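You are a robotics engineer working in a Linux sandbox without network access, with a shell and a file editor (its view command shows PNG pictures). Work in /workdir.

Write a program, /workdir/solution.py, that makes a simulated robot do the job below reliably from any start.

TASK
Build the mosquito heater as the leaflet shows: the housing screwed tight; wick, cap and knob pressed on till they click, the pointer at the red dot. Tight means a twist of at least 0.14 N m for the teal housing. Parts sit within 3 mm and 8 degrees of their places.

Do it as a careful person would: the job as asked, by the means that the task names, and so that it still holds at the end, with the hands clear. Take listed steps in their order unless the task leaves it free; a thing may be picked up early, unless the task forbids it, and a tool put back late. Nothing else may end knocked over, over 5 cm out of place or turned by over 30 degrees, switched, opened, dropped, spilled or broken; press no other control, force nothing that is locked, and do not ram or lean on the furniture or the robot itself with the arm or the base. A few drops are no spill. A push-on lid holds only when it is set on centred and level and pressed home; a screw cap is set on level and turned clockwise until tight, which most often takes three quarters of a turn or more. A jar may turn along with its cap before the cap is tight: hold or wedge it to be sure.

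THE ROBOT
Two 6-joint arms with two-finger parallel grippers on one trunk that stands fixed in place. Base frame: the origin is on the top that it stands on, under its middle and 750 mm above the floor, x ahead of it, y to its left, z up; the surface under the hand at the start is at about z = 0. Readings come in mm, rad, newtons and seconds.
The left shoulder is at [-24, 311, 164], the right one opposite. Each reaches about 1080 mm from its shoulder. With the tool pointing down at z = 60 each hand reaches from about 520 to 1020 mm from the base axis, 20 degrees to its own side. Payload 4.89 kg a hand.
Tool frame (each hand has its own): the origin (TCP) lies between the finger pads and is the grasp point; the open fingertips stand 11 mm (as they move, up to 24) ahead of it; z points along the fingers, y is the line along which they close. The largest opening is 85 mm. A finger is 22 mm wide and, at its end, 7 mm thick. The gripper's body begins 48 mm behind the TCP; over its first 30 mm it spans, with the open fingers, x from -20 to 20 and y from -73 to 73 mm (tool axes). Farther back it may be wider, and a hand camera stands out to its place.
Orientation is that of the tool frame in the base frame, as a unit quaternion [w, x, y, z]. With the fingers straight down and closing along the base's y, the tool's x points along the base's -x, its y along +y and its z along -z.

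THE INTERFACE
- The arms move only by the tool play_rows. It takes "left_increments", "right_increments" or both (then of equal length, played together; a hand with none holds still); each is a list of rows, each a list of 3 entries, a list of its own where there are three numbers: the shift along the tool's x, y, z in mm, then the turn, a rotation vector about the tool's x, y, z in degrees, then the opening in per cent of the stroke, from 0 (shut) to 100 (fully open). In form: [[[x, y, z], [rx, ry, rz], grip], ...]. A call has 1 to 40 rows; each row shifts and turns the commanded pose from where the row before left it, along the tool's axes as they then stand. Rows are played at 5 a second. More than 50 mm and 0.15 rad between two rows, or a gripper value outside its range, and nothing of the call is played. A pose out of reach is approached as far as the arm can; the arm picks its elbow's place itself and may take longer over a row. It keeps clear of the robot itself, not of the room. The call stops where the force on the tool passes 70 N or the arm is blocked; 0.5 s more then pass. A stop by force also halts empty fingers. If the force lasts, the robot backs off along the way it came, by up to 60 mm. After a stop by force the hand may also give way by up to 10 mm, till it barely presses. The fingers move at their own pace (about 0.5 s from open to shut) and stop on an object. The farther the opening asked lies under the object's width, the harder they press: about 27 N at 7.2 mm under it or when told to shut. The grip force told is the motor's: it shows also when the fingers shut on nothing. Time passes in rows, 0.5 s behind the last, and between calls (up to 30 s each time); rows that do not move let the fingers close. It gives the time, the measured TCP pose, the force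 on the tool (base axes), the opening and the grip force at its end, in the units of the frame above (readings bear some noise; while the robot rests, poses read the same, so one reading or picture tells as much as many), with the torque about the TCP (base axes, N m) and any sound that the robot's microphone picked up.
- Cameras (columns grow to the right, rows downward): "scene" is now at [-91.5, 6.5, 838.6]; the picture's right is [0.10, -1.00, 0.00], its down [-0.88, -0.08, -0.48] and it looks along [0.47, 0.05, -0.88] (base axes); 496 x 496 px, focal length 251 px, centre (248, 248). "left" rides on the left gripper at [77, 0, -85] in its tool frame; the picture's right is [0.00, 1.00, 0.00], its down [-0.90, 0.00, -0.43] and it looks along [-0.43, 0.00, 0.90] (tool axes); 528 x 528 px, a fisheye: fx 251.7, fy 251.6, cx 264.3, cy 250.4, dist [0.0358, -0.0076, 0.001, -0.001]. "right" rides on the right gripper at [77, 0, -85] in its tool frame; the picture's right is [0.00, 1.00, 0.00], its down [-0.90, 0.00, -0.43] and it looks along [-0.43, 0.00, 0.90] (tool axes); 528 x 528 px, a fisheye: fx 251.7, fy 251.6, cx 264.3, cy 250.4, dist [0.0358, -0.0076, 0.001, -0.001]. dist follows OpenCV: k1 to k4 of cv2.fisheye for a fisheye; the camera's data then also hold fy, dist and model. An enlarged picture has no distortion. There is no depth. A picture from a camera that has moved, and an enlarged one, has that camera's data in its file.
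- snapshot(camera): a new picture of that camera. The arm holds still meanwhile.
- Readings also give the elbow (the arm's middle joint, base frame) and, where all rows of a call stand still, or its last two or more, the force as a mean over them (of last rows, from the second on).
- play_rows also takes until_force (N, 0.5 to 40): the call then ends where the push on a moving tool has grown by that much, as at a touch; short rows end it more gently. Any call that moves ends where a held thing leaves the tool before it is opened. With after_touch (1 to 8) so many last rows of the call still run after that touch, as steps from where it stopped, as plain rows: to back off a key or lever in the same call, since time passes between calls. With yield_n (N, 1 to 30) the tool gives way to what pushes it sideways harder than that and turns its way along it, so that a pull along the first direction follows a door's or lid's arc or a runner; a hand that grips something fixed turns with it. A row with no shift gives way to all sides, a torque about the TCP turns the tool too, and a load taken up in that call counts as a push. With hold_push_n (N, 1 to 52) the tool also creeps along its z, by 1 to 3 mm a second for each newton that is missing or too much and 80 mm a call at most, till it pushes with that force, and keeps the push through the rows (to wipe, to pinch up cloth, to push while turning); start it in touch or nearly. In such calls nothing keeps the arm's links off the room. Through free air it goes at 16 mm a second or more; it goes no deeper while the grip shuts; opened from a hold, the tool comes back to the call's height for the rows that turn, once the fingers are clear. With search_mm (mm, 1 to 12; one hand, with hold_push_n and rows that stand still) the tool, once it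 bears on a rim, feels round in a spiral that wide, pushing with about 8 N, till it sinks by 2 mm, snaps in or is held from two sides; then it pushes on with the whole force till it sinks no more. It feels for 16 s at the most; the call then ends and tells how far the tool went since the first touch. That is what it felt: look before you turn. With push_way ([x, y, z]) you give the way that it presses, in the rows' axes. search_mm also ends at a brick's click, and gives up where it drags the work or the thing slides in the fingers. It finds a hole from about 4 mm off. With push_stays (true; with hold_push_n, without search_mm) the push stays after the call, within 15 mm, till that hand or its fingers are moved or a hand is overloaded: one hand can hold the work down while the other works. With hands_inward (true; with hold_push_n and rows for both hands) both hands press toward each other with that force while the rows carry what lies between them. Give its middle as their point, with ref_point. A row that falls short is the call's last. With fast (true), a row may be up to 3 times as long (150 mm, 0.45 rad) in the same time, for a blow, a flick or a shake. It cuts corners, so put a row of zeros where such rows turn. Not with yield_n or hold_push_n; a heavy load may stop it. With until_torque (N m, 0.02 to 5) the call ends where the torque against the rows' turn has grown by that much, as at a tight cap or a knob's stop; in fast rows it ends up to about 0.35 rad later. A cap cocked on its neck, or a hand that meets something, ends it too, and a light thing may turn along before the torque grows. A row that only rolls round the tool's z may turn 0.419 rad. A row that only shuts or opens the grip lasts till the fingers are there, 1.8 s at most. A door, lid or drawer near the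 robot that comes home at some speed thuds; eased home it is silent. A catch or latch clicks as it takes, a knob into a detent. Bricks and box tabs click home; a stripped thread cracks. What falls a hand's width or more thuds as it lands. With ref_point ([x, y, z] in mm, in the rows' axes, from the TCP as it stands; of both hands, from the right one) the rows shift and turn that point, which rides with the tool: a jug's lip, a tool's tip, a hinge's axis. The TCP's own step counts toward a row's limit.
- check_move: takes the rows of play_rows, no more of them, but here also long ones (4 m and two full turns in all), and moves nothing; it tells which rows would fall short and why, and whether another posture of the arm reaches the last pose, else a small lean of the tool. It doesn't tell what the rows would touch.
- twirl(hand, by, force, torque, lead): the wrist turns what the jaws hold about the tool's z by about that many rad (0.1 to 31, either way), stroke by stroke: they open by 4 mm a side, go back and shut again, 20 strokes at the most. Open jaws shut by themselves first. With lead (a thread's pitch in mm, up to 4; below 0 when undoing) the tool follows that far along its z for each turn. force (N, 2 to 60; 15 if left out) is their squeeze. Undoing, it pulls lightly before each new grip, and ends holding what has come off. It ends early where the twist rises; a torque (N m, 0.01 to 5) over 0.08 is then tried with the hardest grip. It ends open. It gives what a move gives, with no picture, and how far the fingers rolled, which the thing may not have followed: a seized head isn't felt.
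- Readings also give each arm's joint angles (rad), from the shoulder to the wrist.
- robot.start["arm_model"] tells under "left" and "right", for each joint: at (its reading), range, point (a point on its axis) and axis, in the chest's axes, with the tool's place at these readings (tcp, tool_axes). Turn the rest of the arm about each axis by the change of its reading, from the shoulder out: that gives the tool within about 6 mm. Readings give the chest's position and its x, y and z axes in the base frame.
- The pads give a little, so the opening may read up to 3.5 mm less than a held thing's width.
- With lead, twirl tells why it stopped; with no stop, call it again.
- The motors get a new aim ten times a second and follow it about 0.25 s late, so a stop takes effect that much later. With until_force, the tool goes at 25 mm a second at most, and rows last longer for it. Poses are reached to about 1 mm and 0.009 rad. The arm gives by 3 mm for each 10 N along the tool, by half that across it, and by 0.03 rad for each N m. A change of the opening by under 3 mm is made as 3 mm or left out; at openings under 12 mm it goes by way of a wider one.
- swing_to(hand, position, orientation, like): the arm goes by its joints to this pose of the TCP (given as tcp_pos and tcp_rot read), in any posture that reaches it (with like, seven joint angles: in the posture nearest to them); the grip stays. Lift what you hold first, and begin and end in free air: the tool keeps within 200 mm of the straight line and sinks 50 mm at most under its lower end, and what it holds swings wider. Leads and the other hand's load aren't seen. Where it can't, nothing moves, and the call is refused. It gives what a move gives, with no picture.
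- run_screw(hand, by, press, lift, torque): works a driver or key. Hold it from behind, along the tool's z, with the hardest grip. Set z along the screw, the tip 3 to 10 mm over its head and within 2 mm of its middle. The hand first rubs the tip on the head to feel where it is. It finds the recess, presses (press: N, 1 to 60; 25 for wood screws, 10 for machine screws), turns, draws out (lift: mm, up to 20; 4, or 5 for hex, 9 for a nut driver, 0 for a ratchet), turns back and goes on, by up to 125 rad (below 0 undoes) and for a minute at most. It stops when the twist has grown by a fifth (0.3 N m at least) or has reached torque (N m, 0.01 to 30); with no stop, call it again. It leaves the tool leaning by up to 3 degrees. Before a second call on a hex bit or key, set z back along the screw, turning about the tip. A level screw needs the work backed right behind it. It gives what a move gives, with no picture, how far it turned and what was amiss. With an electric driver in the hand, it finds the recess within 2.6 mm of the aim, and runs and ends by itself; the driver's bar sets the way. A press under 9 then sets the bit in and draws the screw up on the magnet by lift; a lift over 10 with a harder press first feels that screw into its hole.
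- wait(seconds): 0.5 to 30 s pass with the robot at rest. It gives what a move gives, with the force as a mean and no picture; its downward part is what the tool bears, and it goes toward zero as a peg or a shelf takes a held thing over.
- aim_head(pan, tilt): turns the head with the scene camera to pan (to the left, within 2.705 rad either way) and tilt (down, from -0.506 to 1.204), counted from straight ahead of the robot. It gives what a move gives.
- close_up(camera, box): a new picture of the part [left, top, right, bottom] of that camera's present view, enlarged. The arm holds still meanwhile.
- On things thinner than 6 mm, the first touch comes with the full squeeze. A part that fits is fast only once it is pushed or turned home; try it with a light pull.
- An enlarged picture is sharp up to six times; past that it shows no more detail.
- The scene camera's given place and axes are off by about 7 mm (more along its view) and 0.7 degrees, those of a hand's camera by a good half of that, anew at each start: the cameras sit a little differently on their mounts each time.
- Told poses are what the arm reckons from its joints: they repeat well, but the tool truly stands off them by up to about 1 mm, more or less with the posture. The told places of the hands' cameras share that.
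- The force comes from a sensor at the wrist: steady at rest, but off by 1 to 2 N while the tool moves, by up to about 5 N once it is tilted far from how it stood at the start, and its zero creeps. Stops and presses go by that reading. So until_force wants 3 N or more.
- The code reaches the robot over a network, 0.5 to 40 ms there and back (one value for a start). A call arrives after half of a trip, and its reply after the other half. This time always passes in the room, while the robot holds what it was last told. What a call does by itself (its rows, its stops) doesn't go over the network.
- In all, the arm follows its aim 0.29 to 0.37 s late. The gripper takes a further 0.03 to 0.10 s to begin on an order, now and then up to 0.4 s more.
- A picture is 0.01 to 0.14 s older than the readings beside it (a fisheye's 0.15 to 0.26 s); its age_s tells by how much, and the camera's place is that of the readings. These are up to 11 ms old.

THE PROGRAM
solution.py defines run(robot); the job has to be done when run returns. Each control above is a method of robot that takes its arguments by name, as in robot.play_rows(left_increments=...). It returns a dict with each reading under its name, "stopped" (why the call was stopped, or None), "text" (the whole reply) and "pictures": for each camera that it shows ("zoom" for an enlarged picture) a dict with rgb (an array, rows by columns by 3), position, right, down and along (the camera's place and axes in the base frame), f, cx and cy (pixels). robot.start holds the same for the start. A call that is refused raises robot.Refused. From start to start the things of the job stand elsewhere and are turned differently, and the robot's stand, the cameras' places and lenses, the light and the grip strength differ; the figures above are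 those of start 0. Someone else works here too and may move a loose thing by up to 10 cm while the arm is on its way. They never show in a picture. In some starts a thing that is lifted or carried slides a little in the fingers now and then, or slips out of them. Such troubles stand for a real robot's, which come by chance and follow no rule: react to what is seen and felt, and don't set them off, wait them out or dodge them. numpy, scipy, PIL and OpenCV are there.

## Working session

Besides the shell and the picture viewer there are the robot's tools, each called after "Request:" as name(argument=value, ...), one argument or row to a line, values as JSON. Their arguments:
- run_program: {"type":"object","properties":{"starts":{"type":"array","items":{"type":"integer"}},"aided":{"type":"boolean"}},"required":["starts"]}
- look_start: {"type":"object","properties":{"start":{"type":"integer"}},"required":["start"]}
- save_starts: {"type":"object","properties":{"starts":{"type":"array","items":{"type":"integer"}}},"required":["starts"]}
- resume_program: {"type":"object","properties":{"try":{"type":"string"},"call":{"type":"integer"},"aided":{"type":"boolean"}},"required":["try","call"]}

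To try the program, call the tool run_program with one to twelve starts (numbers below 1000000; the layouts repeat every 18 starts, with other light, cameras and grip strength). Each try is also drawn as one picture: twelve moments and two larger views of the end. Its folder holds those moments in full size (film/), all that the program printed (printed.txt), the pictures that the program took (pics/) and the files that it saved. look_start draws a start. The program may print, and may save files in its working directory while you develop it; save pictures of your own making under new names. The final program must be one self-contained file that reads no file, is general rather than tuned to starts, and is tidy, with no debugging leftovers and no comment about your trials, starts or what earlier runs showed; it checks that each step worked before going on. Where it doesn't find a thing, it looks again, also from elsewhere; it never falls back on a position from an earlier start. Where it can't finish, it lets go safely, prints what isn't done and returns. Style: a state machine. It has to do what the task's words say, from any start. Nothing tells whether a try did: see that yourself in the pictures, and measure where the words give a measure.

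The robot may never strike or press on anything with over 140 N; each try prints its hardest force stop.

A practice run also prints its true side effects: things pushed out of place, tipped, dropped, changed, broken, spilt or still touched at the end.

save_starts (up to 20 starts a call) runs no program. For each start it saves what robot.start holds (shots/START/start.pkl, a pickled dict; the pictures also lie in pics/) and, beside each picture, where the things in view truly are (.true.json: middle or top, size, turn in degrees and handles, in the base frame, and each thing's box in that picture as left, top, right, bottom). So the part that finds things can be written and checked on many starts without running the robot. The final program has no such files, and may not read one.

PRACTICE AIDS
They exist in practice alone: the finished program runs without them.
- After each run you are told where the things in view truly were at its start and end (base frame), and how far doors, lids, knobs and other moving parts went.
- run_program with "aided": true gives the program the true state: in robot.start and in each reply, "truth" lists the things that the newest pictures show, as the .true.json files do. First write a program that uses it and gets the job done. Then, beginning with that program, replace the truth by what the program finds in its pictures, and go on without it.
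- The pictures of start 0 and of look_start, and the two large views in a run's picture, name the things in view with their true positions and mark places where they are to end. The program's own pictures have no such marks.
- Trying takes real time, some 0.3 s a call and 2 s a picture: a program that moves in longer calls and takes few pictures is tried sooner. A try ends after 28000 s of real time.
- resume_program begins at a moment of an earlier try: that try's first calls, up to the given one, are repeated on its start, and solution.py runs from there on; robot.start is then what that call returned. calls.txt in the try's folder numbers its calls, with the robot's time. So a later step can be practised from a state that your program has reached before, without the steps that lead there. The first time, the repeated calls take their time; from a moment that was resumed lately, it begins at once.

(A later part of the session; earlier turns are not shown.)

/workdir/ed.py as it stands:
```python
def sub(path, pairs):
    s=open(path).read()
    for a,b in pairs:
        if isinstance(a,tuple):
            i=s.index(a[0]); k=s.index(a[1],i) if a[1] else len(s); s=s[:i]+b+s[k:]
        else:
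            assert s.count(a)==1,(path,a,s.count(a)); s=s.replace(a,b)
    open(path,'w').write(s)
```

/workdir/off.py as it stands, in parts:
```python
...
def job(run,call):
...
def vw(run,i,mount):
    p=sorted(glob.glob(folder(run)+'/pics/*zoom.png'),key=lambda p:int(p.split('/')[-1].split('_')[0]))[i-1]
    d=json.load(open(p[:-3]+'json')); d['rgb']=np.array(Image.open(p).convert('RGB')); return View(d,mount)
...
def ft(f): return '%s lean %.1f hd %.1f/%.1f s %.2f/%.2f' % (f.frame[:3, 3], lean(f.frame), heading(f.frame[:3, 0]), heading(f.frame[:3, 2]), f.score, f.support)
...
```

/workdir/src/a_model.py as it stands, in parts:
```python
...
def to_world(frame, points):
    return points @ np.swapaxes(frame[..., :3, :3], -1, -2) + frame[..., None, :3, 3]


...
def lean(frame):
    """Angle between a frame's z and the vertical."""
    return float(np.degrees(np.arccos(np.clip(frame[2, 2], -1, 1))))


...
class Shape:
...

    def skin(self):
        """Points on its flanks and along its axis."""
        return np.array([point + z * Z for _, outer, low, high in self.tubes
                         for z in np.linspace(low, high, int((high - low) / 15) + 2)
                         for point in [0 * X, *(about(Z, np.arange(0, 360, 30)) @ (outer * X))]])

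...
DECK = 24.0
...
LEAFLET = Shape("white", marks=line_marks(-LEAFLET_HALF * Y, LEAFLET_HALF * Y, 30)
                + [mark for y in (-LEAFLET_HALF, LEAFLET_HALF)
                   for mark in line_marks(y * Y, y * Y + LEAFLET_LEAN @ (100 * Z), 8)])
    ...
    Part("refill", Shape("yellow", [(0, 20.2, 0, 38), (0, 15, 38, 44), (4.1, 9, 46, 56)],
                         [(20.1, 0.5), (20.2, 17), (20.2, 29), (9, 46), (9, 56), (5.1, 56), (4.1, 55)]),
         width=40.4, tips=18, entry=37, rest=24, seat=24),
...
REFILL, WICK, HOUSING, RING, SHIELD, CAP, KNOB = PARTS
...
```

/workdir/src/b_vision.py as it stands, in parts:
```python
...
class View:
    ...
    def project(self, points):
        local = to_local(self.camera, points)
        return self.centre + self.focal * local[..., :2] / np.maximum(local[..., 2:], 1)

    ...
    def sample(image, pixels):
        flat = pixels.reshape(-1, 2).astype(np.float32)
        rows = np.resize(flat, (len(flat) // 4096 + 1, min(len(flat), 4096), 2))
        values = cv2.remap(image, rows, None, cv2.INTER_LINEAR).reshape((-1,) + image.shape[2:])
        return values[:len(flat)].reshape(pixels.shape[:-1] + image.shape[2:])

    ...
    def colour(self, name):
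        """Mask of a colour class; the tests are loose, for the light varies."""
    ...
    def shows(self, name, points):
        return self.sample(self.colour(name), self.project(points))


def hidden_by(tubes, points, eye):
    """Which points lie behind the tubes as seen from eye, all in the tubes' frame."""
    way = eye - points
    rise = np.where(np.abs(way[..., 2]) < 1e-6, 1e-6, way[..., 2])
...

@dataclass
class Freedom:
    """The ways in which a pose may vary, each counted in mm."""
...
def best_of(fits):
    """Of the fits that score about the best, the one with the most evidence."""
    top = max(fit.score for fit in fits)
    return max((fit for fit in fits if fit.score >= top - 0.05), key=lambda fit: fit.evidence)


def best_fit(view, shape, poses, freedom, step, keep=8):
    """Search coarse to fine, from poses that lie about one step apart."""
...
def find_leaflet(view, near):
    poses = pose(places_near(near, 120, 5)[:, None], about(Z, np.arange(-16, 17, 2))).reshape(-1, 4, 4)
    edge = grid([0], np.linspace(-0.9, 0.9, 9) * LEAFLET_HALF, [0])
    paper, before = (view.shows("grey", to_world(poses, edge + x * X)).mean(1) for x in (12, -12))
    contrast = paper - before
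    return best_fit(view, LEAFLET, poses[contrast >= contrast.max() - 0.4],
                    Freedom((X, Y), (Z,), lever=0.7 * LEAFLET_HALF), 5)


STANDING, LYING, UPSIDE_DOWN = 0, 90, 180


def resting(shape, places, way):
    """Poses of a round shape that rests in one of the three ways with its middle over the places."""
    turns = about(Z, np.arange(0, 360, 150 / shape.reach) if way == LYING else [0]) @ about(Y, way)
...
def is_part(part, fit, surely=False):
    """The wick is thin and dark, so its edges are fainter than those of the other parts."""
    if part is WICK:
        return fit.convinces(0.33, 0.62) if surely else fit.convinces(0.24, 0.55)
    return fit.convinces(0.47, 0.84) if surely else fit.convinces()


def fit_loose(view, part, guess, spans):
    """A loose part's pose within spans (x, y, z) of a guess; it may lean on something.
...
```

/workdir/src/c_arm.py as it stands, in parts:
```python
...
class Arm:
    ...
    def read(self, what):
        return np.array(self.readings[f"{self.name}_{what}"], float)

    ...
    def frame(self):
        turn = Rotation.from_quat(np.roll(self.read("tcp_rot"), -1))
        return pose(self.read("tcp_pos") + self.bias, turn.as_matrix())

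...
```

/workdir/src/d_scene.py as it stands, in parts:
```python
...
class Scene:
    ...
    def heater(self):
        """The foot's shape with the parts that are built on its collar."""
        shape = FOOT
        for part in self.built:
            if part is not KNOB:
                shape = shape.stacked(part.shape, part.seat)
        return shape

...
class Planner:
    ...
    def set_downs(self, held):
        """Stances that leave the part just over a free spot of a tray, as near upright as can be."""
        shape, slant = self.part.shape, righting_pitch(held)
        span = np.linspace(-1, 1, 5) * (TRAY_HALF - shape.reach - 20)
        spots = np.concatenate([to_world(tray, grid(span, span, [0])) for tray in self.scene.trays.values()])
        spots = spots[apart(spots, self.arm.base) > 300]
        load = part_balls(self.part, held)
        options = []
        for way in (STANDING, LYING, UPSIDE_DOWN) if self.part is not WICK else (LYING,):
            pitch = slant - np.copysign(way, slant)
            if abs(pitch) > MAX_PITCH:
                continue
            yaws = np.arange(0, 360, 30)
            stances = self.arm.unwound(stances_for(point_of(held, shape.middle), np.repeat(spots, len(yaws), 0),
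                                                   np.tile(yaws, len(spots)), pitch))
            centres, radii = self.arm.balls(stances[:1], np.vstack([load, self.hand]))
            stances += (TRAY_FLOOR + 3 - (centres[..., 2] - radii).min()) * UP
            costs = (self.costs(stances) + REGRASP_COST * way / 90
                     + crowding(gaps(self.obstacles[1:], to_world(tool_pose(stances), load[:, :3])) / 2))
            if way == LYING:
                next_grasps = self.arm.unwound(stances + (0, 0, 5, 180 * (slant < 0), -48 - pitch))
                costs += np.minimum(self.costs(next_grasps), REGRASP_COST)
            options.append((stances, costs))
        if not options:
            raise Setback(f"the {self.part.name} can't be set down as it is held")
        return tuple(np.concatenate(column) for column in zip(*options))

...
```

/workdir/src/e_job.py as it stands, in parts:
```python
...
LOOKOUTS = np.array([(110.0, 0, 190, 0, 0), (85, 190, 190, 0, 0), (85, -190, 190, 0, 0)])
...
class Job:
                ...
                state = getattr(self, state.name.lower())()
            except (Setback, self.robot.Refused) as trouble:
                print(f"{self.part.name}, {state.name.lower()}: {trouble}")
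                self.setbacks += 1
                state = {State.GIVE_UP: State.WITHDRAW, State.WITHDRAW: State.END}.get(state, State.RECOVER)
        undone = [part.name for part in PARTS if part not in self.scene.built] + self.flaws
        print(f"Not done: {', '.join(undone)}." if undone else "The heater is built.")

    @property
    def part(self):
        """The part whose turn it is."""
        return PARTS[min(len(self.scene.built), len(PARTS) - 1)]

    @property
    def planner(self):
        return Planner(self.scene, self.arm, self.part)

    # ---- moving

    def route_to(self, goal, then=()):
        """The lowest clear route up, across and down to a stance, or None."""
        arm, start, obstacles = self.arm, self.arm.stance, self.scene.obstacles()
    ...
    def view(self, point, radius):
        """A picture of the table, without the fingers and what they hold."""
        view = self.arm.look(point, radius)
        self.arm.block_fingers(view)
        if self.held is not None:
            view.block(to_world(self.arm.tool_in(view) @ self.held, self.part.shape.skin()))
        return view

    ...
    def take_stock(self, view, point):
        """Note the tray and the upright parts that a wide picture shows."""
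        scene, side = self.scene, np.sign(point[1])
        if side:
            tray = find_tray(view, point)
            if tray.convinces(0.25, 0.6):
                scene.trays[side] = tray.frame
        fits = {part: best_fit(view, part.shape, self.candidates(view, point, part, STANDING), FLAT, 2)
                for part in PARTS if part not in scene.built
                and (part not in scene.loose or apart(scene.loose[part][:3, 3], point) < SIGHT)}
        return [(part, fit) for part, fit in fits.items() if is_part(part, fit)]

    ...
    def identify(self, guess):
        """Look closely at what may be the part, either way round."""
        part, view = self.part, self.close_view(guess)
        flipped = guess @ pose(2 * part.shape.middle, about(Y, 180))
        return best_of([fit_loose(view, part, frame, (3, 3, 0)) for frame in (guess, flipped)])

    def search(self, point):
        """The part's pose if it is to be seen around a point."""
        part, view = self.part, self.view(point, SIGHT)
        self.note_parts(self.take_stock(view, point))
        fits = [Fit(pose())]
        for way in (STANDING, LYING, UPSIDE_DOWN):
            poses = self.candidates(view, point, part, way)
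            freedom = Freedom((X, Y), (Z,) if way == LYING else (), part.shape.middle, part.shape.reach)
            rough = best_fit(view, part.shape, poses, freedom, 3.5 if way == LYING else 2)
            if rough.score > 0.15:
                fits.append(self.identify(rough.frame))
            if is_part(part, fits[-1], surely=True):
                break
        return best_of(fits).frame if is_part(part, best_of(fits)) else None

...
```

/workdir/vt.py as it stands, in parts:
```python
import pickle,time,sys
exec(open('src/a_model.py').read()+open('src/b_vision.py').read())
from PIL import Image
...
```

```bash
cd /workdir && cat > /tmp/e2.py <<'E'
from ed import sub
sub('src/a_model.py',[('(20.2, 17), (20.2, 29)','(20.2, 17), (20.2, 35)'),
('''    def skin(self):''','''    @property
    def ways(self):
        """The leans at which it can rest."""
        return (STANDING, LYING, UPSIDE_DOWN) if self.tubes[-1][1] > self.height / 4 else (STANDING, LYING)

    def skin(self):'''),
('''@dataclass
class Shape:''','''STANDING, LYING, UPSIDE_DOWN = 0, 90, 180


@dataclass
class Shape:''')])
sub('src/b_vision.py',[
('''STANDING, LYING, UPSIDE_DOWN = 0, 90, 180


''',''),
('''        return self.sample(self.colour(name), self.project(points))
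''','''        return self.sample(self.colour(name), self.project(points))

    def warmth(self, points):
        red, _, blue = np.moveaxis(self.sample(self.rgb, self.project(points)), -1, 0)
        return (red - blue) / (red + blue + 6)
'''),
(('    paper, before =','                    Freedom((X, Y), (Z,), lever=0.7'),'''    paper, table = (np.median(view.warmth(to_world(poses, edge + x * X)), 1) for x in (12, -12))
    contrast = table - paper
    return best_fit(view, LEAFLET, poses[contrast >= 0.4 * contrast.max()],
''')])
sub('src/d_scene.py',[
('for way in (STANDING, LYING, UPSIDE_DOWN) if self.part is not WICK else (LYING,):','for way in shape.ways if self.part is not WICK else (LYING,):'),
])
sub('src/e_job.py',[
('''        return best_of([fit_loose(view, part, frame, (3, 3, 0)) for frame in (guess, flipped)])
''','''        return best_of([fit_loose(view, part, frame, (3, 3, 0)) for frame in (guess, flipped)
                        if lean(frame) < max(part.shape.ways) + 1])
'''),
('        for way in (STANDING, LYING, UPSIDE_DOWN):','        for way in part.shape.ways:'),
('''        """Note the tray and the upright parts that a wide picture shows."""''','''        """Note the tray that a wide picture shows. Returns the parts seen upright, off the heater."""'''),
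('''        return [(part, fit) for part, fit in fits.items() if is_part(part, fit)]''','''        return [(part, fit) for part, fit in fits.items() if is_part(part, fit) and fit.frame[2, 3] < DECK - 1]'''),
])
E
PYTHONPATH=. python3 /tmp/e2.py && ./mk.sh && python3 - <<'E'
from off import *
import re
for d in sorted(glob.glob('runs/01[567]*')):
    run=d[5:]; t=open(d+'/printed.txt').read()
    call=int(re.search(r'SURVEY \w+ \w+ call (\d+)',t).group(1)); i=int(re.search(r'v(\d+) find_leaflet',t).group(1))
    j=job(run,call); v=vw(run,i,j.arm.mount); t0=time.time()
    print(run, ft(find_leaflet(v,np.array([230.,0,0]))), '%.1f'%(time.time()-t0))
    for k,pt in ((1,LOOKOUTS[1]),(2,LOOKOUTS[2])):
        v=vw(run,i+k,j.arm.mount); print('    ',[(p.name,np.round(f.frame[:2,3]).tolist(),round(f.score,2)) for p,f in j.take_stock(v,pt[:3]*(1,1,0))])
E
```

```text
015_start1 [210.02  -8.37   0.  ] lean 0.0 hd 0.1/0.0 s 0.70/0.96 0.2
     [('refill', [26.0, 253.0], 0.55), ('wick', [8.0, 180.0], 0.4), ('housing', [96.0, 220.0], 0.65)]
     [('ring', [34.0, -156.0], 0.7), ('shield', [30.0, -230.0], 0.49), ('cap', [109.0, -170.0], 0.72), ('knob', [105.0, -245.0], 0.69)]
016_start2 [215.55 -11.52   0.  ] lean 0.0 hd -0.1/0.0 s 0.69/1.00 0.2
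     [('refill', [37.0, 226.0], 0.6), ('wick', [35.0, 150.0], 0.44), ('housing', [111.0, 208.0], 0.64)]
     [('shield', [44.0, -251.0], 0.5), ('cap', [118.0, -187.0], 0.72), ('knob', [118.0, -263.0], 0.69)]
016_start3 [214.99  -9.85   0.  ] lean 0.0 hd -0.1/0.0 s 0.71/1.00 0.1
     [('refill', [11.0, 216.0], 0.57), ('wick', [2.0, 141.0], 0.42), ('housing', [84.0, 191.0], 0.65), ('knob', [5.0, 140.0], 0.38)]
     [('wick', [-73.0, -206.0], 0.26), ('ring', [58.0, -192.0], 0.71), ('shield', [60.0, -267.0], 0.47), ('cap', [133.0, -200.0], 0.74), ('knob', [135.0, -275.0], 0.72)]
016_start7 [212.71 -11.37   0.  ] lean 0.0 hd -0.2/0.0 s 0.73/1.00 0.1
     [('refill', [0.0, 232.0], 0.6), ('wick', [-0.0, 157.0], 0.43), ('housing', [75.0, 216.0], 0.64)]
     [('ring', [16.0, -159.0], 0.69), ('shield', [11.0, -232.0], 0.49), ('cap', [90.0, -174.0], 0.74), ('knob', [84.0, -249.0], 0.66)]
017_start10 [212.21  -9.54   0.  ] lean 0.0 hd 0.4/0.0 s 0.70/1.00 0.2
     [('refill', [58.0, 243.0], 0.62), ('wick', [46.0, 168.0], 0.41), ('housing', [130.0, 215.0], 0.64)]
     [('ring', [109.0, -110.0], 0.68), ('shield', [48.0, -244.0], 0.48), ('cap', [123.0, -180.0], 0.73), ('knob', [123.0, -256.0], 0.68)]
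017_start13 [215.03 -10.15   0.  ] lean 0.0 hd -0.2/0.0 s 0.67/1.00 0.2
     [('refill', [9.0, 234.0], 0.61), ('wick', [7.0, 158.0], 0.39), ('housing', [83.0, 217.0], 0.65)]
     [('ring', [34.0, -186.0], 0.69), ('cap', [110.0, -192.0], 0.73), ('knob', [113.0, -268.0], 0.73)]
017_start16 [211.52 -11.2    0.  ] lean 0.0 hd -0.2/0.0 s 0.74/1.00 0.2
     [('refill', [67.0, 207.0], 0.63), ('wick', [66.0, 132.0], 0.38), ('housing', [142.0, 192.0], 0.63)]
     [('ring', [10.0, -203.0], 0.71), ('shield', [14.0, -276.0], 0.51), ('cap', [86.0, -209.0], 0.75), ('knob', [89.0, -285.0], 0.73)]
017_start4 [212.8   -0.03   0.  ] lean 0.0 hd 0.1/0.0 s 0.68/1.00 0.2
     [('refill', [6.0, 259.0], 0.58), ('wick', [-1.0, 184.0], 0.43), ('housing', [79.0, 236.0], 0.64)]
     [('ring', [52.0, -180.0], 0.69), ('shield', [54.0, -254.0], 0.44), ('cap', [127.0, -188.0], 0.72), ('knob', [129.0, -263.0], 0.72)]
017_start5 [213.81  -8.74   0.  ] lean 0.0 hd 0.0/0.0 s 0.71/1.00 0.2
     [('refill', [28.0, 240.0], 0.63), ('wick', [26.0, 165.0], 0.44), ('housing', [103.0, 223.0], 0.65)]
     [('wick', [-73.0, -198.0], 0.24), ('ring', [6.0, -198.0], 0.69), ('shield', [15.0, -271.0], 0.46), ('cap', [81.0, -200.0], 0.73), ('knob', [90.0, -274.0], 0.72)]
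017_start6 [212.44  -2.97   0.  ] lean 0.0 hd 0.2/0.0 s 0.71/1.00 0.2
     [('refill', [33.0, 263.0], 0.58), ('wick', [26.0, 188.0], 0.37), ('housing', [107.0, 240.0], 0.63)]
     [('ring', [32.0, -164.0], 0.68), ('shield', [32.0, -237.0], 0.44), ('cap', [107.0, -175.0], 0.71), ('knob', [106.0, -250.0], 0.67)]
```

Request:
run_program(
  starts=[13,16,10,4,5,6],
)

```text
start 13: the program ran to its end; ended at 549 s after 314 calls; force stops 0; side effects: none; picture: runs/018_start13/film.png
truly, at the start (base frame, mm): heater foot middle [102.0, 1.0, 19.0], turned -85.0 degrees; yellow refill middle [7.0, 233.0, 33.0], turned -91.0 degrees; clay heating ring middle [33.0, -186.0, 13.0], turned -87.0 degrees; heat shield middle [37.0, -261.0, 14.0], turned -87.0 degrees; teal housing middle [81.0, 216.0, 42.0], turned -91.0 degrees; vented cap middle [108.0, -192.0, 20.0], turned -87.0 degrees; timer knob middle [112.0, -267.0, 13.0], turned -17.0 degrees; heater leaflet middle [310.0, -10.0, 133.0], turned -90.0 degrees; yellow long-sleeved t-shirt middle [565.0, -156.0, 24.0], its own corners (two of the hem, then the upper outer ends) [[627.0, -116.0, 9.0], [631.0, -156.0, 6.0], [601.0, -235.0, 8.0], [488.0, -148.0, 6.0]], the middle of its top edge [589.0, -238.0, 6.0], 18% lying open; folded teal t-shirt middle [305.0, -598.0, 31.0], turned -89.0 degrees; laundry tray middle [560.0, -10.0, 20.0], turned -90.0 degrees; folded teal t-shirt middle [314.0, -593.0, 10.0], turned -91.0 degrees; red t-shirt middle [552.0, 140.0, 23.0], its own corners (two of the hem, then the upper outer ends) [[636.0, 108.0, 7.0], [553.0, 95.0, 26.0], [521.0, 188.0, 6.0], [629.0, 24.0, 6.0]], the middle of its top edge [461.0, 146.0, 8.0], 25% lying open
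truly, at the end (base frame, mm): heater foot middle [134.0, 14.0, 19.0], turned -87.0 degrees; teal housing middle [132.0, 48.0, 62.0], turned -97.0 degrees; vented cap middle [132.0, 48.0, 110.0], turned -57.0 degrees; timer knob middle [136.0, -26.0, 32.0], turned -81.0 degrees; heater leaflet middle [310.0, -10.0, 133.0], turned -90.0 degrees; heater parts tray middle [75.0, -224.0, 6.0], turned -87.0 degrees; refill tray middle [46.0, 197.0, 27.0], turned -91.0 degrees
at [ -1.57  -2.38 154.6 ]
knob, insert: there is no room to put it on as it is held
RECOVER knob left call 272 t 480 cpu 77
CARRY knob left call 272 t 480 cpu 77
  v80 held [ 1.67 -0.81 28.08] d [-0.66  0.22  0.81] tilt 10.3 s 0.49/0.87 at [ -1.3   -1.76 153.77]
  hover False [135.52 -25.24  54.2   51.3   -1.39] inf 0
SET_DOWN knob left call 273 t 480 cpu 77
  hover True [  55.01 -250.26   35.98    0.     10.34] 115 235
  v81 held [ 0.33 -0.11 25.79] d [-1.34  0.71 -2.29] tilt -8.0 s 0.40/0.96 at [ 99.   220.31  35.58]
  #277 l [55.9, -251.0, 33.5] F [0.0, 0.2, 1.0] Tz 0.05 w 26.7 25.4 4.0 stopped in row 17 (left hand): touch
RECOVER knob left call 279 t 496 cpu 79
FIND knob left call 281 t 499 cpu 79
  v82 find_tray [  74.79 -223.39    0.  ] lean 0.0 hd 3.2/0.0 s 0.68/1.00
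  stock knob [  54. -250.] 0.69
  v83 loose knob [  54.19 -250.44    5.  ] lean 0.0 hd 116.1/0.0 s 0.74/1.00
  v83 loose knob [  54.47 -250.43   19.5 ] lean 180.0 hd 180.0/0.0 s 0.61/0.97
APPROACH knob left call 286 t 504 cpu 80
  hover True [  54.19 -250.44   31.8    60.      0.  ] 235 99
  v84 loose knob [  54.23 -250.11    5.  ] lean 0.0 hd 115.6/0.0 s 0.72/0.99
GRASP knob left call 290 t 512 cpu 82
CARRY knob left call 294 t 519 cpu 82
  v85 held [-0.27  0.03 26.7 ] d [-0.38  0.03  0.  ] tilt -0.4 s 0.60/1.00 at [ 95.21 220.4   25.3 ]
  hover True [135.97 -24.62  54.2  127.58  -0.44] 89 1
  v86 foot True [131.56  49.4    0.  ] lean 0.0 hd -86.6/0.0 s 0.64/0.92
INSERT knob left call 298 t 525 cpu 83
  v87 held [-0.24 -0.02 26.7 ] d [ 0.03 -0.05 -0.  ] tilt -0.9 s 0.68/1.00 at [  0.65   0.17 154.7 ]
  v88 dial [135.95 -24.54  24.  ] [131.56  49.32   0.  ] lean 0.0 hd -86.6/0.0 s 0.86/1.00
  v89 dial [135.77 -24.63  24.  ] [131.38  49.24   0.  ] lean 0.0 hd -86.6/0.0 s 0.77/1.00
  v90 held [ 0.19  0.06 26.69] d [ 0.43  0.08 -0.01] tilt 2.7 s 0.62/0.96 at [ 0.11  0.14 67.72]
  #306 l [135.7, -24.6, 53.0] F [-0.3, 0.6, 0.9] Tz 0.03 w 26.7 26.1 4.0 stopped in row 10 (left hand): touch
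  v91 held [ 1.41 -0.07 25.48] d [ 1.23 -0.13 -1.2 ] tilt 2.7 s 0.62/1.00 at [ 0.5  -0.86 27.48]
  lowered True [ 0.5  -0.86 27.48] hd 1.1
PRESS knob left call 307 t 538 cpu 85
  #308 l [135.7, -24.9, 52.1] F [-1.4, 3.3, 11.2] Tz 0.02 w 26.7 26.0 12
  #309 l [135.7, -24.8, 50.9] F [-2.0, 4.1, 16.5] Tz -0.02 w 26.7 25.6 18 heard: snap
INSPECT knob left call 309 t 542 cpu 85
  v92 loose knob [135.89 -24.67  24.55] lean 0.0 hd -171.8/0.0 s 0.75/1.00
WITHDRAW knob left call 313 t 547 cpu 86
The heater is built.

start 16: the program ran to its end; ended at 653 s after 380 calls; force stops 0; side effects: none; picture: runs/018_start16/film.png
truly, at the start (base frame, mm): heater foot middle [106.0, -18.0, 19.0], turned -90.0 degrees; yellow refill middle [68.0, 207.0, 33.0], turned -90.0 degrees; clay heating ring middle [13.0, -202.0, 13.0], turned -87.0 degrees; heat shield middle [17.0, -277.0, 14.0], turned -87.0 degrees; teal housing middle [143.0, 193.0, 42.0], turned -90.0 degrees; vented cap middle [88.0, -208.0, 20.0], turned -87.0 degrees; timer knob middle [92.0, -283.0, 13.0], turned -17.0 degrees; laundry tray middle [560.0, -10.0, 20.0], turned -90.0 degrees; yellow long-sleeved t-shirt middle [565.0, -156.0, 24.0], its own corners (two of the hem, then the upper outer ends) [[627.0, -116.0, 9.0], [631.0, -156.0, 6.0], [601.0, -235.0, 8.0], [488.0, -148.0, 6.0]], the middle of its top edge [589.0, -238.0, 6.0], 18% lying open; red t-shirt middle [552.0, 140.0, 23.0], its own corners (two of the hem, then the upper outer ends) [[636.0, 108.0, 7.0], [553.0, 95.0, 26.0], [521.0, 188.0, 6.0], [629.0, 24.0, 6.0]], the middle of its top edge [461.0, 146.0, 8.0], 25% lying open; heater leaflet middle [310.0, -10.0, 133.0], turned -90.0 degrees; folded teal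 t-shirt middle [305.0, -598.0, 31.0], turned -89.0 degrees; folded teal t-shirt middle [314.0, -593.0, 10.0], turned -91.0 degrees
truly, at the end (base frame, mm): heater foot middle [131.0, -69.0, 19.0], turned -99.0 degrees; teal housing middle [136.0, -36.0, 62.0], turned -95.0 degrees; vented cap middle [136.0, -36.0, 110.0], turned -132.0 degrees; timer knob middle [124.0, -109.0, 32.0], turned -98.0 degrees; heater leaflet middle [310.0, -10.0, 133.0], turned -90.0 degrees; heater parts tray middle [55.0, -240.0, 6.0], turned -87.0 degrees; refill tray middle [108.0, 173.0, 27.0], turned -90.0 degrees
 -108.9, 52.7] F [-0.3, -0.1, 1.9] Tz 0.02 w 26.9 33.5 4.0 stopped in row 11 (left hand): touch
  v100 held [-0.48 -0.24 26.9 ] d [0. 0. 0.] tilt -0.8 s 0.00/0.00 at [-0.16 -0.28 25.8 ]
knob, insert: it can't be made out between the fingers
RECOVER knob left call 339 t 585 cpu 103
SET_DOWN knob left call 339 t 585 cpu 103
  hover True [  31.05 -243.1    34.91    0.     -0.76] 83 245
  v101 held [-0.3  -0.22 26.9 ] d [0.18 0.01 0.  ] tilt -0.2 s 0.66/0.96 at [ 72.11 145.23  32.3 ]
  #343 l [31.0, -241.4, 32.0] F [-0.7, -0.2, 1.2] Tz 0.02 w 26.9 33.6 4.0 stopped in row 17 (left hand): touch
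RECOVER knob left call 345 t 599 cpu 104
FIND knob left call 347 t 602 cpu 104
  v102 find_tray [  55.41 -241.39    0.  ] lean 0.0 hd 3.0/0.0 s 0.70/1.00
  stock knob [  31. -243.] 0.71
  v103 loose knob [  31.61 -242.89    5.  ] lean 0.0 hd 72.2/0.0 s 0.75/0.95
  v103 loose knob [  31.85 -242.86   19.5 ] lean 180.0 hd 180.0/0.0 s 0.59/0.93
APPROACH knob left call 352 t 606 cpu 107
  hover True [  31.61 -242.89   31.8   -45.      0.  ] 226 102
  v104 loose knob [  31.44 -242.35    5.  ] lean 0.0 hd 71.4/0.0 s 0.72/0.98
GRASP knob left call 356 t 615 cpu 108
CARRY knob left call 360 t 622 cpu 108
  v105 held [-0.04 -0.23 27.2 ] d [ 0.04 -0.23 -0.  ] tilt -0.4 s 0.63/0.97 at [ 71.06 144.37  24.7 ]
  hover True [ 124.89 -110.88   54.7    54.98   -0.37] 73 1
  v106 foot True [136.78 -36.69   0.  ] lean 0.0 hd -99.1/0.0 s 0.64/0.94
INSERT knob left call 364 t 628 cpu 110
  v107 held [ 0.04 -0.25 27.2 ] d [ 0.08 -0.02  0.  ] tilt -0.3 s 0.69/0.96 at [ -0.18   1.19 154.9 ]
  v108 dial [ 125.15 -109.67   24.  ] [136.81 -36.59   0.  ] lean 0.0 hd -99.1/0.0 s 0.82/1.00
  v109 dial [ 124.67 -109.87   24.  ] [136.34 -36.8    0.  ] lean 0.0 hd -99.1/0.0 s 0.79/0.97
  v110 held [ 0.02 -0.24 27.2 ] d [-0.02  0.01 -0.  ] tilt -0.6 s 0.69/0.96 at [-0.41  0.28 68.8 ]
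  #372 l [124.5, -109.8, 52.9] F [-0.5, 0.0, 0.7] Tz 0.02 w 26.9 34.2 4.0 stopped in row 10 (left hand): touch
  v111 held [-0.   -0.25 27.2 ] d [-0.02 -0.02 -0.  ] tilt -0.6 s 0.60/0.93 at [-0.17  0.89 25.7 ]
  lowered True [-0.17  0.89 25.7 ] hd -0.2
PRESS knob left call 373 t 642 cpu 112
  #374 l [124.5, -109.9, 52.6] F [-1.7, 2.8, 10.9] Tz 0.03 w 26.9 33.4 12
  #375 l [124.3, -109.5, 51.3] F [-2.7, 6.1, 16.3] Tz 0.06 w 26.9 33.8 18 heard: snap
INSPECT knob left call 375 t 646 cpu 112
  v112 loose knob [ 124.82 -110.1    24.35] lean 0.0 hd 171.0/0.0 s 0.79/1.00
WITHDRAW knob left call 379 t 650 cpu 112
The heater is built.

start 10: the program ran to its end; ended at 496 s after 279 calls; force stops 0; side effects: none; picture: runs/018_start10/film.png
truly, at the start (base frame, mm): heater foot middle [136.0, -11.0, 19.0], turned -90.0 degrees; yellow refill middle [61.0, 242.0, 33.0], turned -100.0 degrees; clay heating ring middle [111.0, -109.0, 8.0], turned 88.0 degrees; teal housing middle [132.0, 215.0, 42.0], turned -100.0 degrees; vented cap middle [125.0, -180.0, 20.0], turned -90.0 degrees; timer knob middle [125.0, -255.0, 13.0], turned -20.0 degrees; yellow long-sleeved t-shirt middle [565.0, -156.0, 24.0], its own corners (two of the hem, then the upper outer ends) [[627.0, -116.0, 9.0], [631.0, -156.0, 6.0], [601.0, -235.0, 8.0], [488.0, -148.0, 6.0]], the middle of its top edge [589.0, -238.0, 6.0], 18% lying open; red t-shirt middle [552.0, 140.0, 23.0], its own corners (two of the hem, then the upper outer ends) [[636.0, 108.0, 7.0], [553.0, 95.0, 26.0], [521.0, 188.0, 6.0], [629.0, 24.0, 6.0]], the middle of its top edge [461.0, 146.0, 8.0], 25% lying open; laundry tray middle [560.0, -10.0, 20.0], turned -90.0 degrees; heater leaflet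 middle [311.0, -8.0, 133.0], turned -90.0 degrees; folded teal t-shirt middle [305.0, -598.0, 31.0], turned -89.0 degrees; folded teal t-shirt middle [314.0, -593.0, 10.0], turned -91.0 degrees
truly, at the end (base frame, mm): heater foot middle [134.0, -12.0, 19.0], turned -93.0 degrees; teal housing middle [137.0, 22.0, 62.0], turned -103.0 degrees; vented cap middle [137.0, 22.0, 110.0], turned -59.0 degrees; timer knob middle [132.0, -52.0, 32.0], turned -92.0 degrees; heater leaflet middle [311.0, -8.0, 133.0], turned -90.0 degrees; heater parts tray middle [90.0, -210.0, 6.0], turned -90.0 degrees; refill tray middle [94.0, 201.0, 27.0], turned -100.0 degrees
0.0 s 0.69/0.99 at [ -0.09  -0.43 147.2 ]
  v70 foot True [136.8   21.77   0.  ] lean 0.0 hd -93.4/0.0 s 0.45/0.93
  v71 held [-0.06 -0.44 25.3 ] d [-0.   -0.05  0.  ] tilt 0.1 s 0.68/0.98 at [  0.22  -0.26 125.2 ]
  #240 l [136.3, 21.8, 121.4] F [0.6, 0.0, 1.4] Tz -0.01 w 57.6 27.6 4.0 stopped in row 9 (left hand): touch
  lowered True [ 0.18  0.39 96.1 ] hd -146.4
PRESS cap left call 240 t 437 cpu 80
  #241 l [136.4, 21.8, 120.6] F [-0.8, 1.8, 11.1] Tz -0.01 w 57.6 27.8 12
  #242 l [136.3, 22.3, 119.6] F [-1.6, 3.1, 16.7] Tz -0.09 w 57.3 27.9 18 heard: snap
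INSPECT cap left call 242 t 440 cpu 80
  v72 loose cap [136.95  21.71  95.38] lean 0.0 hd 176.6/0.0 s 0.76/0.99
FIND knob left call 246 t 445 cpu 81
  v73 find_tray [  90.71 -210.78    0.  ] lean 0.0 hd 0.3/0.0 s 0.73/1.00
  stock knob [ 126. -256.] 0.66
  v74 loose knob [ 125.8  -255.68    5.  ] lean 0.0 hd -109.8/0.0 s 0.74/0.99
  v74 loose knob [ 125.55 -256.34   16.81] lean 180.0 hd 180.0/0.0 s 0.63/0.99
APPROACH knob left call 251 t 450 cpu 82
  hover True [ 125.8  -255.68   31.8   120.      0.  ] 278 96
  v75 loose knob [ 125.74 -256.14    5.  ] lean 0.0 hd -110.7/0.0 s 0.74/0.98
GRASP knob left call 255 t 459 cpu 84
CARRY knob left call 259 t 466 cpu 84
  v76 held [-0.28 -0.26 26.1 ] d [ 0.02 -0.26 -0.  ] tilt -0.3 s 0.66/0.97 at [ -5.07 204.26  25.2 ]
  hover True [132.67 -52.17  53.6   48.48  -0.32] 149 1
  v77 foot True [136.61  21.75   0.  ] lean 0.0 hd -93.2/0.0 s 0.60/0.88
INSERT knob left call 263 t 472 cpu 85
  v78 held [-0.39 -0.28 26.09] d [-0.11 -0.01 -0.01] tilt -1.2 s 0.66/0.93 at [  0.64   0.65 154.61]
  v79 dial [132.5  -52.13  24.  ] [136.63  21.76   0.  ] lean 0.0 hd -93.2/0.0 s 0.85/1.00
  v80 dial [132.  -52.3  24. ] [136.14  21.58   0.  ] lean 0.0 hd -93.2/0.0 s 0.80/1.00
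  v81 held [-0.37 -0.27 26.09] d [0.02 0.01 0.  ] tilt -1.2 s 0.65/0.97 at [-0.44  0.08 68.7 ]
  #271 l [132.0, -52.4, 51.8] F [0.1, -0.7, 1.5] Tz 0.01 w 27.5 28.0 4.0 stopped in row 10 (left hand): touch
  v82 held [ 1.48 -0.41 24.28] d [ 1.85 -0.14 -1.81] tilt 0.5 s 0.64/0.94 at [-1.19 -0.82 27.54]
  lowered True [-1.19 -0.82 27.54] hd 0.2
PRESS knob left call 272 t 486 cpu 88
  #273 l [132.1, -52.3, 51.5] F [-0.4, -0.7, 10.7] Tz 0.0 w 27.5 27.8 12
  #274 l [131.9, -51.9, 50.4] F [-2.2, 1.4, 16.4] Tz 0.01 w 27.5 28.2 18 heard: snap
INSPECT knob left call 274 t 489 cpu 88
  v83 loose knob [132.03 -52.17  24.64] lean 0.0 hd 177.4/0.0 s 0.76/1.00
WITHDRAW knob left call 278 t 494 cpu 88
The heater is built.

start 4: the program ran to its end; ended at 484 s after 282 calls; force stops 0; side effects: none; picture: runs/018_start4/film.png
truly, at the start (base frame, mm): heater foot middle [109.0, -23.0, 19.0], turned -105.0 degrees; yellow refill middle [6.0, 256.0, 33.0], turned -95.0 degrees; clay heating ring middle [52.0, -181.0, 13.0], turned -88.0 degrees; teal housing middle [79.0, 234.0, 42.0], turned -95.0 degrees; vented cap middle [127.0, -189.0, 20.0], turned -88.0 degrees; timer knob middle [129.0, -264.0, 13.0], turned -18.0 degrees; heater leaflet middle [309.0, -1.0, 133.0], turned -90.0 degrees; yellow long-sleeved t-shirt middle [565.0, -156.0, 24.0], its own corners (two of the hem, then the upper outer ends) [[627.0, -116.0, 9.0], [631.0, -157.0, 6.0], [601.0, -235.0, 8.0], [488.0, -148.0, 6.0]], the middle of its top edge [589.0, -239.0, 6.0], 18% lying open; laundry tray middle [560.0, -10.0, 20.0], turned -90.0 degrees; red t-shirt middle [552.0, 140.0, 23.0], its own corners (two of the hem, then the upper outer ends) [[636.0, 108.0, 7.0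], [553.0, 95.0, 26.0], [521.0, 187.0, 6.0], [629.0, 24.0, 6.0]], the middle of its top edge [461.0, 146.0, 8.0], 25% lying open
truly, at the end (base frame, mm): heater foot middle [147.0, 39.0, 19.0], turned -102.0 degrees; teal housing middle [154.0, 72.0, 62.0], turned -95.0 degrees; vented cap middle [154.0, 72.0, 110.0], turned -58.0 degrees; timer knob middle [138.0, 0.0, 32.0], turned -102.0 degrees; heater leaflet middle [309.0, -1.0, 133.0], turned -90.0 degrees; heater parts tray middle [93.0, -220.0, 6.0], turned -88.0 degrees; refill tray middle [42.0, 218.0, 27.0], turned -96.0 degrees
tilt 0.1 s 0.65/1.00 at [  0.39   0.16 146.69]
  v71 foot True [153.13  72.56   0.  ] lean 0.0 hd -102.7/0.0 s 0.45/0.93
  v72 held [ 0.95  0.04 25.5 ] d [ 0.03 -0.   -0.  ] tilt 0.2 s 0.66/0.99 at [  0.55   0.13 125.  ]
  #243 l [153.0, 72.1, 121.8] F [0.5, 0.1, 1.3] Tz 0.01 w 57.2 35.0 4.0 stopped in row 8 (left hand): touch
  lowered True [ 0.15  0.08 96.3 ] hd -137.2
PRESS cap left call 243 t 426 cpu 77
  #244 l [153.3, 72.0, 120.5] F [-0.1, 2.1, 8.5] Tz 0.0 w 57.2 34.7 12 heard: snap
INSPECT cap left call 244 t 427 cpu 77
  v73 loose cap [153.23  72.55  94.75] lean 0.0 hd 167.3/0.0 s 0.73/0.99
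FIND knob left call 248 t 432 cpu 77
  v74 find_tray [  91.76 -218.93    0.  ] lean 0.0 hd 1.3/0.0 s 0.67/1.00
  stock knob [ 128. -264.] 0.66
  v75 loose knob [ 128.13 -263.15    5.  ] lean 0.0 hd -108.6/0.0 s 0.76/0.99
  v75 loose knob [ 127.57 -263.94   16.18] lean 180.0 hd 180.0/0.0 s 0.66/0.99
APPROACH knob left call 253 t 437 cpu 79
  hover True [ 128.13 -263.15   31.8   120.      0.  ] 235 95
  v76 loose knob [ 128.33 -263.45    5.  ] lean 0.0 hd -109.6/0.0 s 0.72/0.99
GRASP knob left call 257 t 447 cpu 80
CARRY knob left call 261 t 454 cpu 80
  v77 held [ 0.02 -0.04 26.37] d [ 0.31 -0.04 -0.43] tilt 0.2 s 0.68/1.00 at [-49.61 259.12  25.83]
  hover True [136.98   0.36  53.87  37.03   0.16] 84 1
  v78 foot True [153.78  72.71   0.  ] lean 0.0 hd -102.7/0.0 s 0.62/0.88
INSERT knob left call 265 t 460 cpu 82
  v79 held [-0.12 -0.02 26.37] d [-0.13  0.02 -0.  ] tilt -0.9 s 0.62/0.95 at [  0.74   0.54 154.13]
  v80 dial [137.44   0.41  24.  ] [153.73  72.59   0.  ] lean 0.0 hd -102.7/0.0 s 0.85/1.00
  v81 dial [137.76   0.41  24.  ] [154.05  72.6    0.  ] lean 0.0 hd -102.7/0.0 s 0.83/1.00
  v82 held [-0.08  0.03 26.37] d [0.04 0.05 0.  ] tilt -0.7 s 0.65/0.99 at [ 0.92 -0.65 68.13]
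  #273 l [138.8, -0.3, 52.8] F [0.3, 0.0, 1.4] Tz 0.03 w 28.1 34.6 4.0 stopped in row 9 (left hand): touch
  v83 held [ 0.3   0.05 26.04] d [ 0.38  0.03 -0.33] tilt -0.7 s 0.58/0.97 at [-0.65 -0.09 26.76]
  lowered True [-0.65 -0.09 26.76] hd 0.5
PRESS knob left call 274 t 472 cpu 84
  #275 l [138.9, -0.6, 52.4] F [-0.8, 1.9, 11.9] Tz 0.02 w 28.1 34.7 12
  #276 l [138.9, -0.6, 52.3] F [-1.5, 1.2, 16.9] Tz 0.03 w 28.1 34.8 18
  #277 l [138.9, -0.2, 51.4] F [-2.2, 5.4, 23.5] Tz 0.04 w 28.1 34.6 24 heard: snap
INSPECT knob left call 277 t 477 cpu 84
  v84 loose knob [137.91   0.09  24.3 ] lean 0.0 hd 167.9/0.0 s 0.76/1.00
WITHDRAW knob left call 281 t 482 cpu 84
The heater is built.

start 5: the program ran to its end; ended at 711 s after 408 calls; force stops 0; side effects: none; picture: runs/018_start5/film.png
truly, at the start (base frame, mm): heater foot middle [113.0, -7.0, 19.0], turned -89.0 degrees; yellow refill middle [28.0, 239.0, 33.0], turned -92.0 degrees; clay heating ring middle [5.0, -199.0, 13.0], turned -83.0 degrees; heat shield middle [14.0, -274.0, 14.0], turned -83.0 degrees; wick middle [26.0, 164.0, 48.0], turned -92.0 degrees; teal housing middle [102.0, 222.0, 42.0], turned -92.0 degrees; vented cap middle [81.0, -200.0, 20.0], turned -83.0 degrees; timer knob middle [89.0, -275.0, 13.0], turned -13.0 degrees; heater leaflet middle [310.0, -10.0, 133.0], turned -90.0 degrees; laundry tray middle [560.0, -10.0, 20.0], turned -90.0 degrees; folded teal t-shirt middle [305.0, -598.0, 31.0], turned -89.0 degrees; yellow long-sleeved t-shirt middle [565.0, -156.0, 24.0], its own corners (two of the hem, then the upper outer ends) [[627.0, -116.0, 9.0], [631.0, -156.0, 6.0], [601.0, -235.0, 8.0], [488.0, -148.0, 6.0]], the middle of its top edge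 [589.0, -238.0, 6.0], 18% lying open; folded teal t-shirt middle [314.0, -593.0, 10.0], turned -91.0 degrees; red t-shirt middle [552.0, 140.0, 23.0], its own corners (two of the hem, then the upper outer ends) [[636.0, 108.0, 7.0], [553.0, 95.0, 26.0], [521.0, 188.0, 6.0], [629.0, 24.0, 6.0]], the middle of its top edge [461.0, 146.0, 8.0], 25% lying open
truly, at the end (base frame, mm): heater foot middle [134.0, -9.0, 19.0], turned -95.0 degrees; yellow refill middle [137.0, 25.0, 52.0], turned -67.0 degrees; clay heating ring middle [137.0, 25.0, 107.0], turned -56.0 degrees; heat shield middle [137.0, 25.0, 108.0], turned 127.0 degrees; wick middle [137.0, 25.0, 74.0], turned -98.0 degrees; teal housing middle [137.0, 25.0, 62.0], turned -97.0 degrees; vented cap middle [137.0, 25.0, 110.0], turned -129.0 degrees; timer knob middle [28.0, -237.0, 13.0], turned 157.0 degrees; heater parts tray middle [49.0, -234.0, 6.0], turned -83.0 degrees; heater leaflet middle [310.0, -10.0, 133.0], turned -90.0 degrees
er True [  25.23 -261.13   34.7     0.     -0.93] 88 235
  v111 held [-0.07 -0.12 26.7 ] d [-0.07 -0.01 -0.  ] tilt -1.2 s 0.63/0.86 at [ 83.81 220.36  31.7 ]
  #370 l [26.0, -261.1, 31.7] F [-0.8, 0.1, 1.2] Tz 0.0 w 26.9 37.8 4.0 stopped in row 16 (left hand): touch
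RECOVER knob left call 372 t 652 cpu 126
FIND knob left call 374 t 655 cpu 126
  v112 find_tray [  51.15 -233.47    0.  ] lean 0.0 hd 6.6/0.0 s 0.65/0.91
  stock knob [  25. -262.] 0.70
  v113 loose knob [  25.41 -261.38    5.  ] lean 0.0 hd 66.9/0.0 s 0.73/0.93
  v113 loose knob [  25.64 -261.37   19.5 ] lean 180.0 hd 180.0/0.0 s 0.61/0.90
APPROACH knob left call 379 t 659 cpu 128
  hover True [  25.41 -261.38   31.8     0.      0.  ] 227 95
  v114 loose knob [  25.65 -260.97    5.  ] lean 0.0 hd 66.2/0.0 s 0.69/0.98
GRASP knob left call 383 t 667 cpu 130
CARRY knob left call 387 t 674 cpu 130
  v115 held [-0.14 -0.12 27.5 ] d [-0.35 -0.12  0.  ] tilt -0.6 s 0.64/0.94 at [ 83.81 220.42  24.6 ]
  hover True [128.55 -48.62  55.   108.7   -0.56] 74 1
  v116 foot True [135.06  25.42   0.  ] lean 0.0 hd -95.2/0.0 s 0.65/0.99
INSERT knob left call 391 t 680 cpu 132
  v117 held [-0.17 -0.11 27.5 ] d [-0.03  0.02 -0.  ] tilt -0.9 s 0.67/0.91 at [  0.67   0.4  155.4 ]
  v118 dial [128.21 -48.55  24.  ] [134.98  25.14   0.  ] lean 0.0 hd -95.2/0.0 s 0.84/1.00
  v119 dial [128.31 -48.26  24.  ] [135.08  25.43   0.  ] lean 0.0 hd -95.2/0.0 s 0.79/1.00
  v120 held [-0.18 -0.12 27.5 ] d [-0.   -0.01  0.  ] tilt -0.9 s 0.69/1.00 at [-0.2   0.62 69.2 ]
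  #399 l [130.1, -49.0, 53.2] F [-0.3, 0.1, 1.6] Tz 0.0 w 26.9 38.1 4.0 stopped in row 11 (left hand): touch
  v121 held [-0.18 -0.12 27.5 ] d [0. 0. 0.] tilt -0.9 s 0.10/0.41 at [-0.45  0.46 25.7 ]
knob, insert: it can't be made out between the fingers
RECOVER knob left call 400 t 694 cpu 134
CARRY knob left call 400 t 694 cpu 134
  v122 held [-0.18 -0.12 27.5 ] d [0. 0. 0.] tilt -0.9 s 0.11/0.41 at [-0.45  0.46 25.7 ]
knob, carry: it can't be made out between the fingers
RECOVER knob left call 401 t 694 cpu 134
SET_DOWN knob left call 401 t 694 cpu 134
  hover True [  26.38 -236.39   35.53    0.     -0.88] 73 232
  v123 held [-0.27 -0.13 27.5 ] d [-0.1  -0.01 -0.  ] tilt -1.6 s 0.63/0.84 at [ 84.8  196.28  33.2 ]
  #405 l [27.4, -236.2, 32.8] F [0.1, -0.8, 0.9] Tz 0.0 w 26.9 37.8 4.0 stopped in row 17 (left hand): touch
RECOVER knob left call 407 t 708 cpu 135
GIVE_UP knob left call 407 t 708 cpu 135
WITHDRAW knob left call 407 t 708 cpu 135
Not done: knob.

start 6: the program ran to its end; ended at 627 s after 362 calls; force stops 0; side effects: none; picture: runs/018_start6/film.png
truly, at the start (base frame, mm): heater foot middle [125.0, -22.0, 19.0], turned -90.0 degrees; yellow refill middle [33.0, 264.0, 33.0], turned -96.0 degrees; heat shield middle [31.0, -237.0, 14.0], turned -91.0 degrees; teal housing middle [106.0, 241.0, 42.0], turned -96.0 degrees; vented cap middle [107.0, -173.0, 20.0], turned -91.0 degrees; timer knob middle [106.0, -248.0, 13.0], turned -21.0 degrees; heater leaflet middle [309.0, -1.0, 133.0], turned -90.0 degrees; laundry tray middle [560.0, -10.0, 20.0], turned -90.0 degrees; yellow long-sleeved t-shirt middle [565.0, -156.0, 24.0], its own corners (two of the hem, then the upper outer ends) [[627.0, -116.0, 9.0],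 [631.0, -157.0, 6.0], [601.0, -235.0, 8.0], [488.0, -148.0, 6.0]], the middle of its top edge [589.0, -239.0, 6.0], 18% lying open; red t-shirt middle [552.0, 140.0, 23.0], its own corners (two of the hem, then the upper outer ends) [[636.0, 108.0, 7.0], [553.0, 95.0, 26.0], [521.0, 187.0, 6.0], [629.0, 24.0, 6.0]], the middle of its top edge [461.0, 146.0, 8.0], 25% lying open
truly, at the end (base frame, mm): heater foot middle [125.0, -19.0, 19.0], turned -93.0 degrees; teal housing middle [126.0, 15.0, 62.0], turned -99.0 degrees; vented cap middle [126.0, 15.0, 110.0], turned -121.0 degrees; timer knob middle [122.0, -59.0, 32.0], turned -89.0 degrees; heater leaflet middle [309.0, -1.0, 133.0], turned -90.0 degrees; heater parts tray middle [71.0, -203.0, 6.0], turned -91.0 degrees; refill tray middle [70.0, 225.0, 27.0], turned -96.0 degrees
 t 555 cpu 91
  v98 held [11.65 -1.31  8.45] d [0. 0. 0.] tilt 38.2 s 0.43/0.48 at [  3.3  -10.67  45.84]
knob, carry: it can't be made out between the fingers
RECOVER knob left call 320 t 555 cpu 92
SET_DOWN knob left call 320 t 555 cpu 92
  hover True [  43.58 -225.89   32.09  -30.     38.16] 334 148
  v99 held [ 4.01 -0.56 23.69] d [-7.64  0.74 15.23] tilt 7.7 s 0.44/0.91 at [ 80.88 165.53  35.06]
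  #324 l [43.1, -226.8, 35.2] F [-1.7, 1.5, 3.5] Tz 0.1 w 27.6 38.0 4.0 stopped in row 13 (left hand): touch
RECOVER knob left call 326 t 570 cpu 94
FIND knob left call 328 t 574 cpu 94
  v100 find_tray [  72.7  -202.35    0.  ] lean 0.0 hd -0.6/0.0 s 0.68/1.00
  stock knob [  25. -217.] 0.68
  v101 loose knob [  25.1  -216.95    5.  ] lean 0.0 hd 53.9/0.0 s 0.74/0.95
  v101 loose knob [  25.34 -216.89   19.5 ] lean 180.0 hd 180.0/0.0 s 0.60/0.96
APPROACH knob left call 333 t 579 cpu 96
  hover True [  25.1  -216.95   31.8     0.      0.  ] 229 102
  v102 loose knob [  24.35 -216.66    5.  ] lean 0.0 hd 53.2/0.0 s 0.73/1.00
GRASP knob left call 337 t 586 cpu 98
CARRY knob left call 341 t 594 cpu 98
  v103 held [-0.67  0.1  26.5 ] d [-0.6  0.1 -0. ] tilt -0.4 s 0.65/0.95 at [ 90.2  163.36  25.3 ]
  hover True [122.78 -58.48  54.   122.91  -0.4 ] 92 1
  v104 foot True [127.15  15.58   0.  ] lean 0.0 hd -92.9/0.0 s 0.64/0.89
INSERT knob left call 345 t 601 cpu 100
  v105 held [-0.85  0.13 26.49] d [-0.18  0.03 -0.01] tilt -1.1 s 0.69/0.93 at [  0.61   0.22 154.61]
  v106 dial [123.34 -58.44  24.  ] [127.11  15.46   0.  ] lean 0.0 hd -92.9/0.0 s 0.84/1.00
  v107 dial [123.28 -58.45  24.  ] [127.05  15.45   0.  ] lean 0.0 hd -92.9/0.0 s 0.76/1.00
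  v108 held [-0.86  0.12 26.49] d [-0.01 -0.01  0.  ] tilt -1.1 s 0.68/0.93 at [ 0.33  0.57 69.  ]
  #353 l [122.3, -59.4, 58.3] F [0.5, 0.2, 0.0] Tz 0.03 w 27.1 37.8 4.0 stopped in row 6 (left hand): touch
  #354 l [122.4, -59.2, 52.2] F [0.5, 0.0, 1.8] Tz 0.04 w 27.1 38.0 4.0 stopped in row 8 (left hand): touch
  v109 held [ 0.32  0.22 25.15] d [ 1.19  0.09 -1.34] tilt -0.0 s 0.67/0.93 at [ 0.44 -0.75 27.06]
  lowered True [ 0.44 -0.75 27.06] hd 3.0
PRESS knob left call 355 t 616 cpu 102
  #356 l [122.4, -59.2, 51.9] F [-0.6, 3.3, 11.8] Tz 0.03 w 27.1 37.5 12
  #357 l [122.4, -59.1, 50.6] F [-1.1, 5.0, 15.0] Tz -0.01 w 27.1 37.7 18 heard: snap
INSPECT knob left call 357 t 620 cpu 102
  v110 loose knob [123.13 -58.39  24.86] lean 0.0 hd -179.5/0.0 s 0.76/0.99
WITHDRAW knob left call 361 t 625 cpu 102
The heater is built.
```

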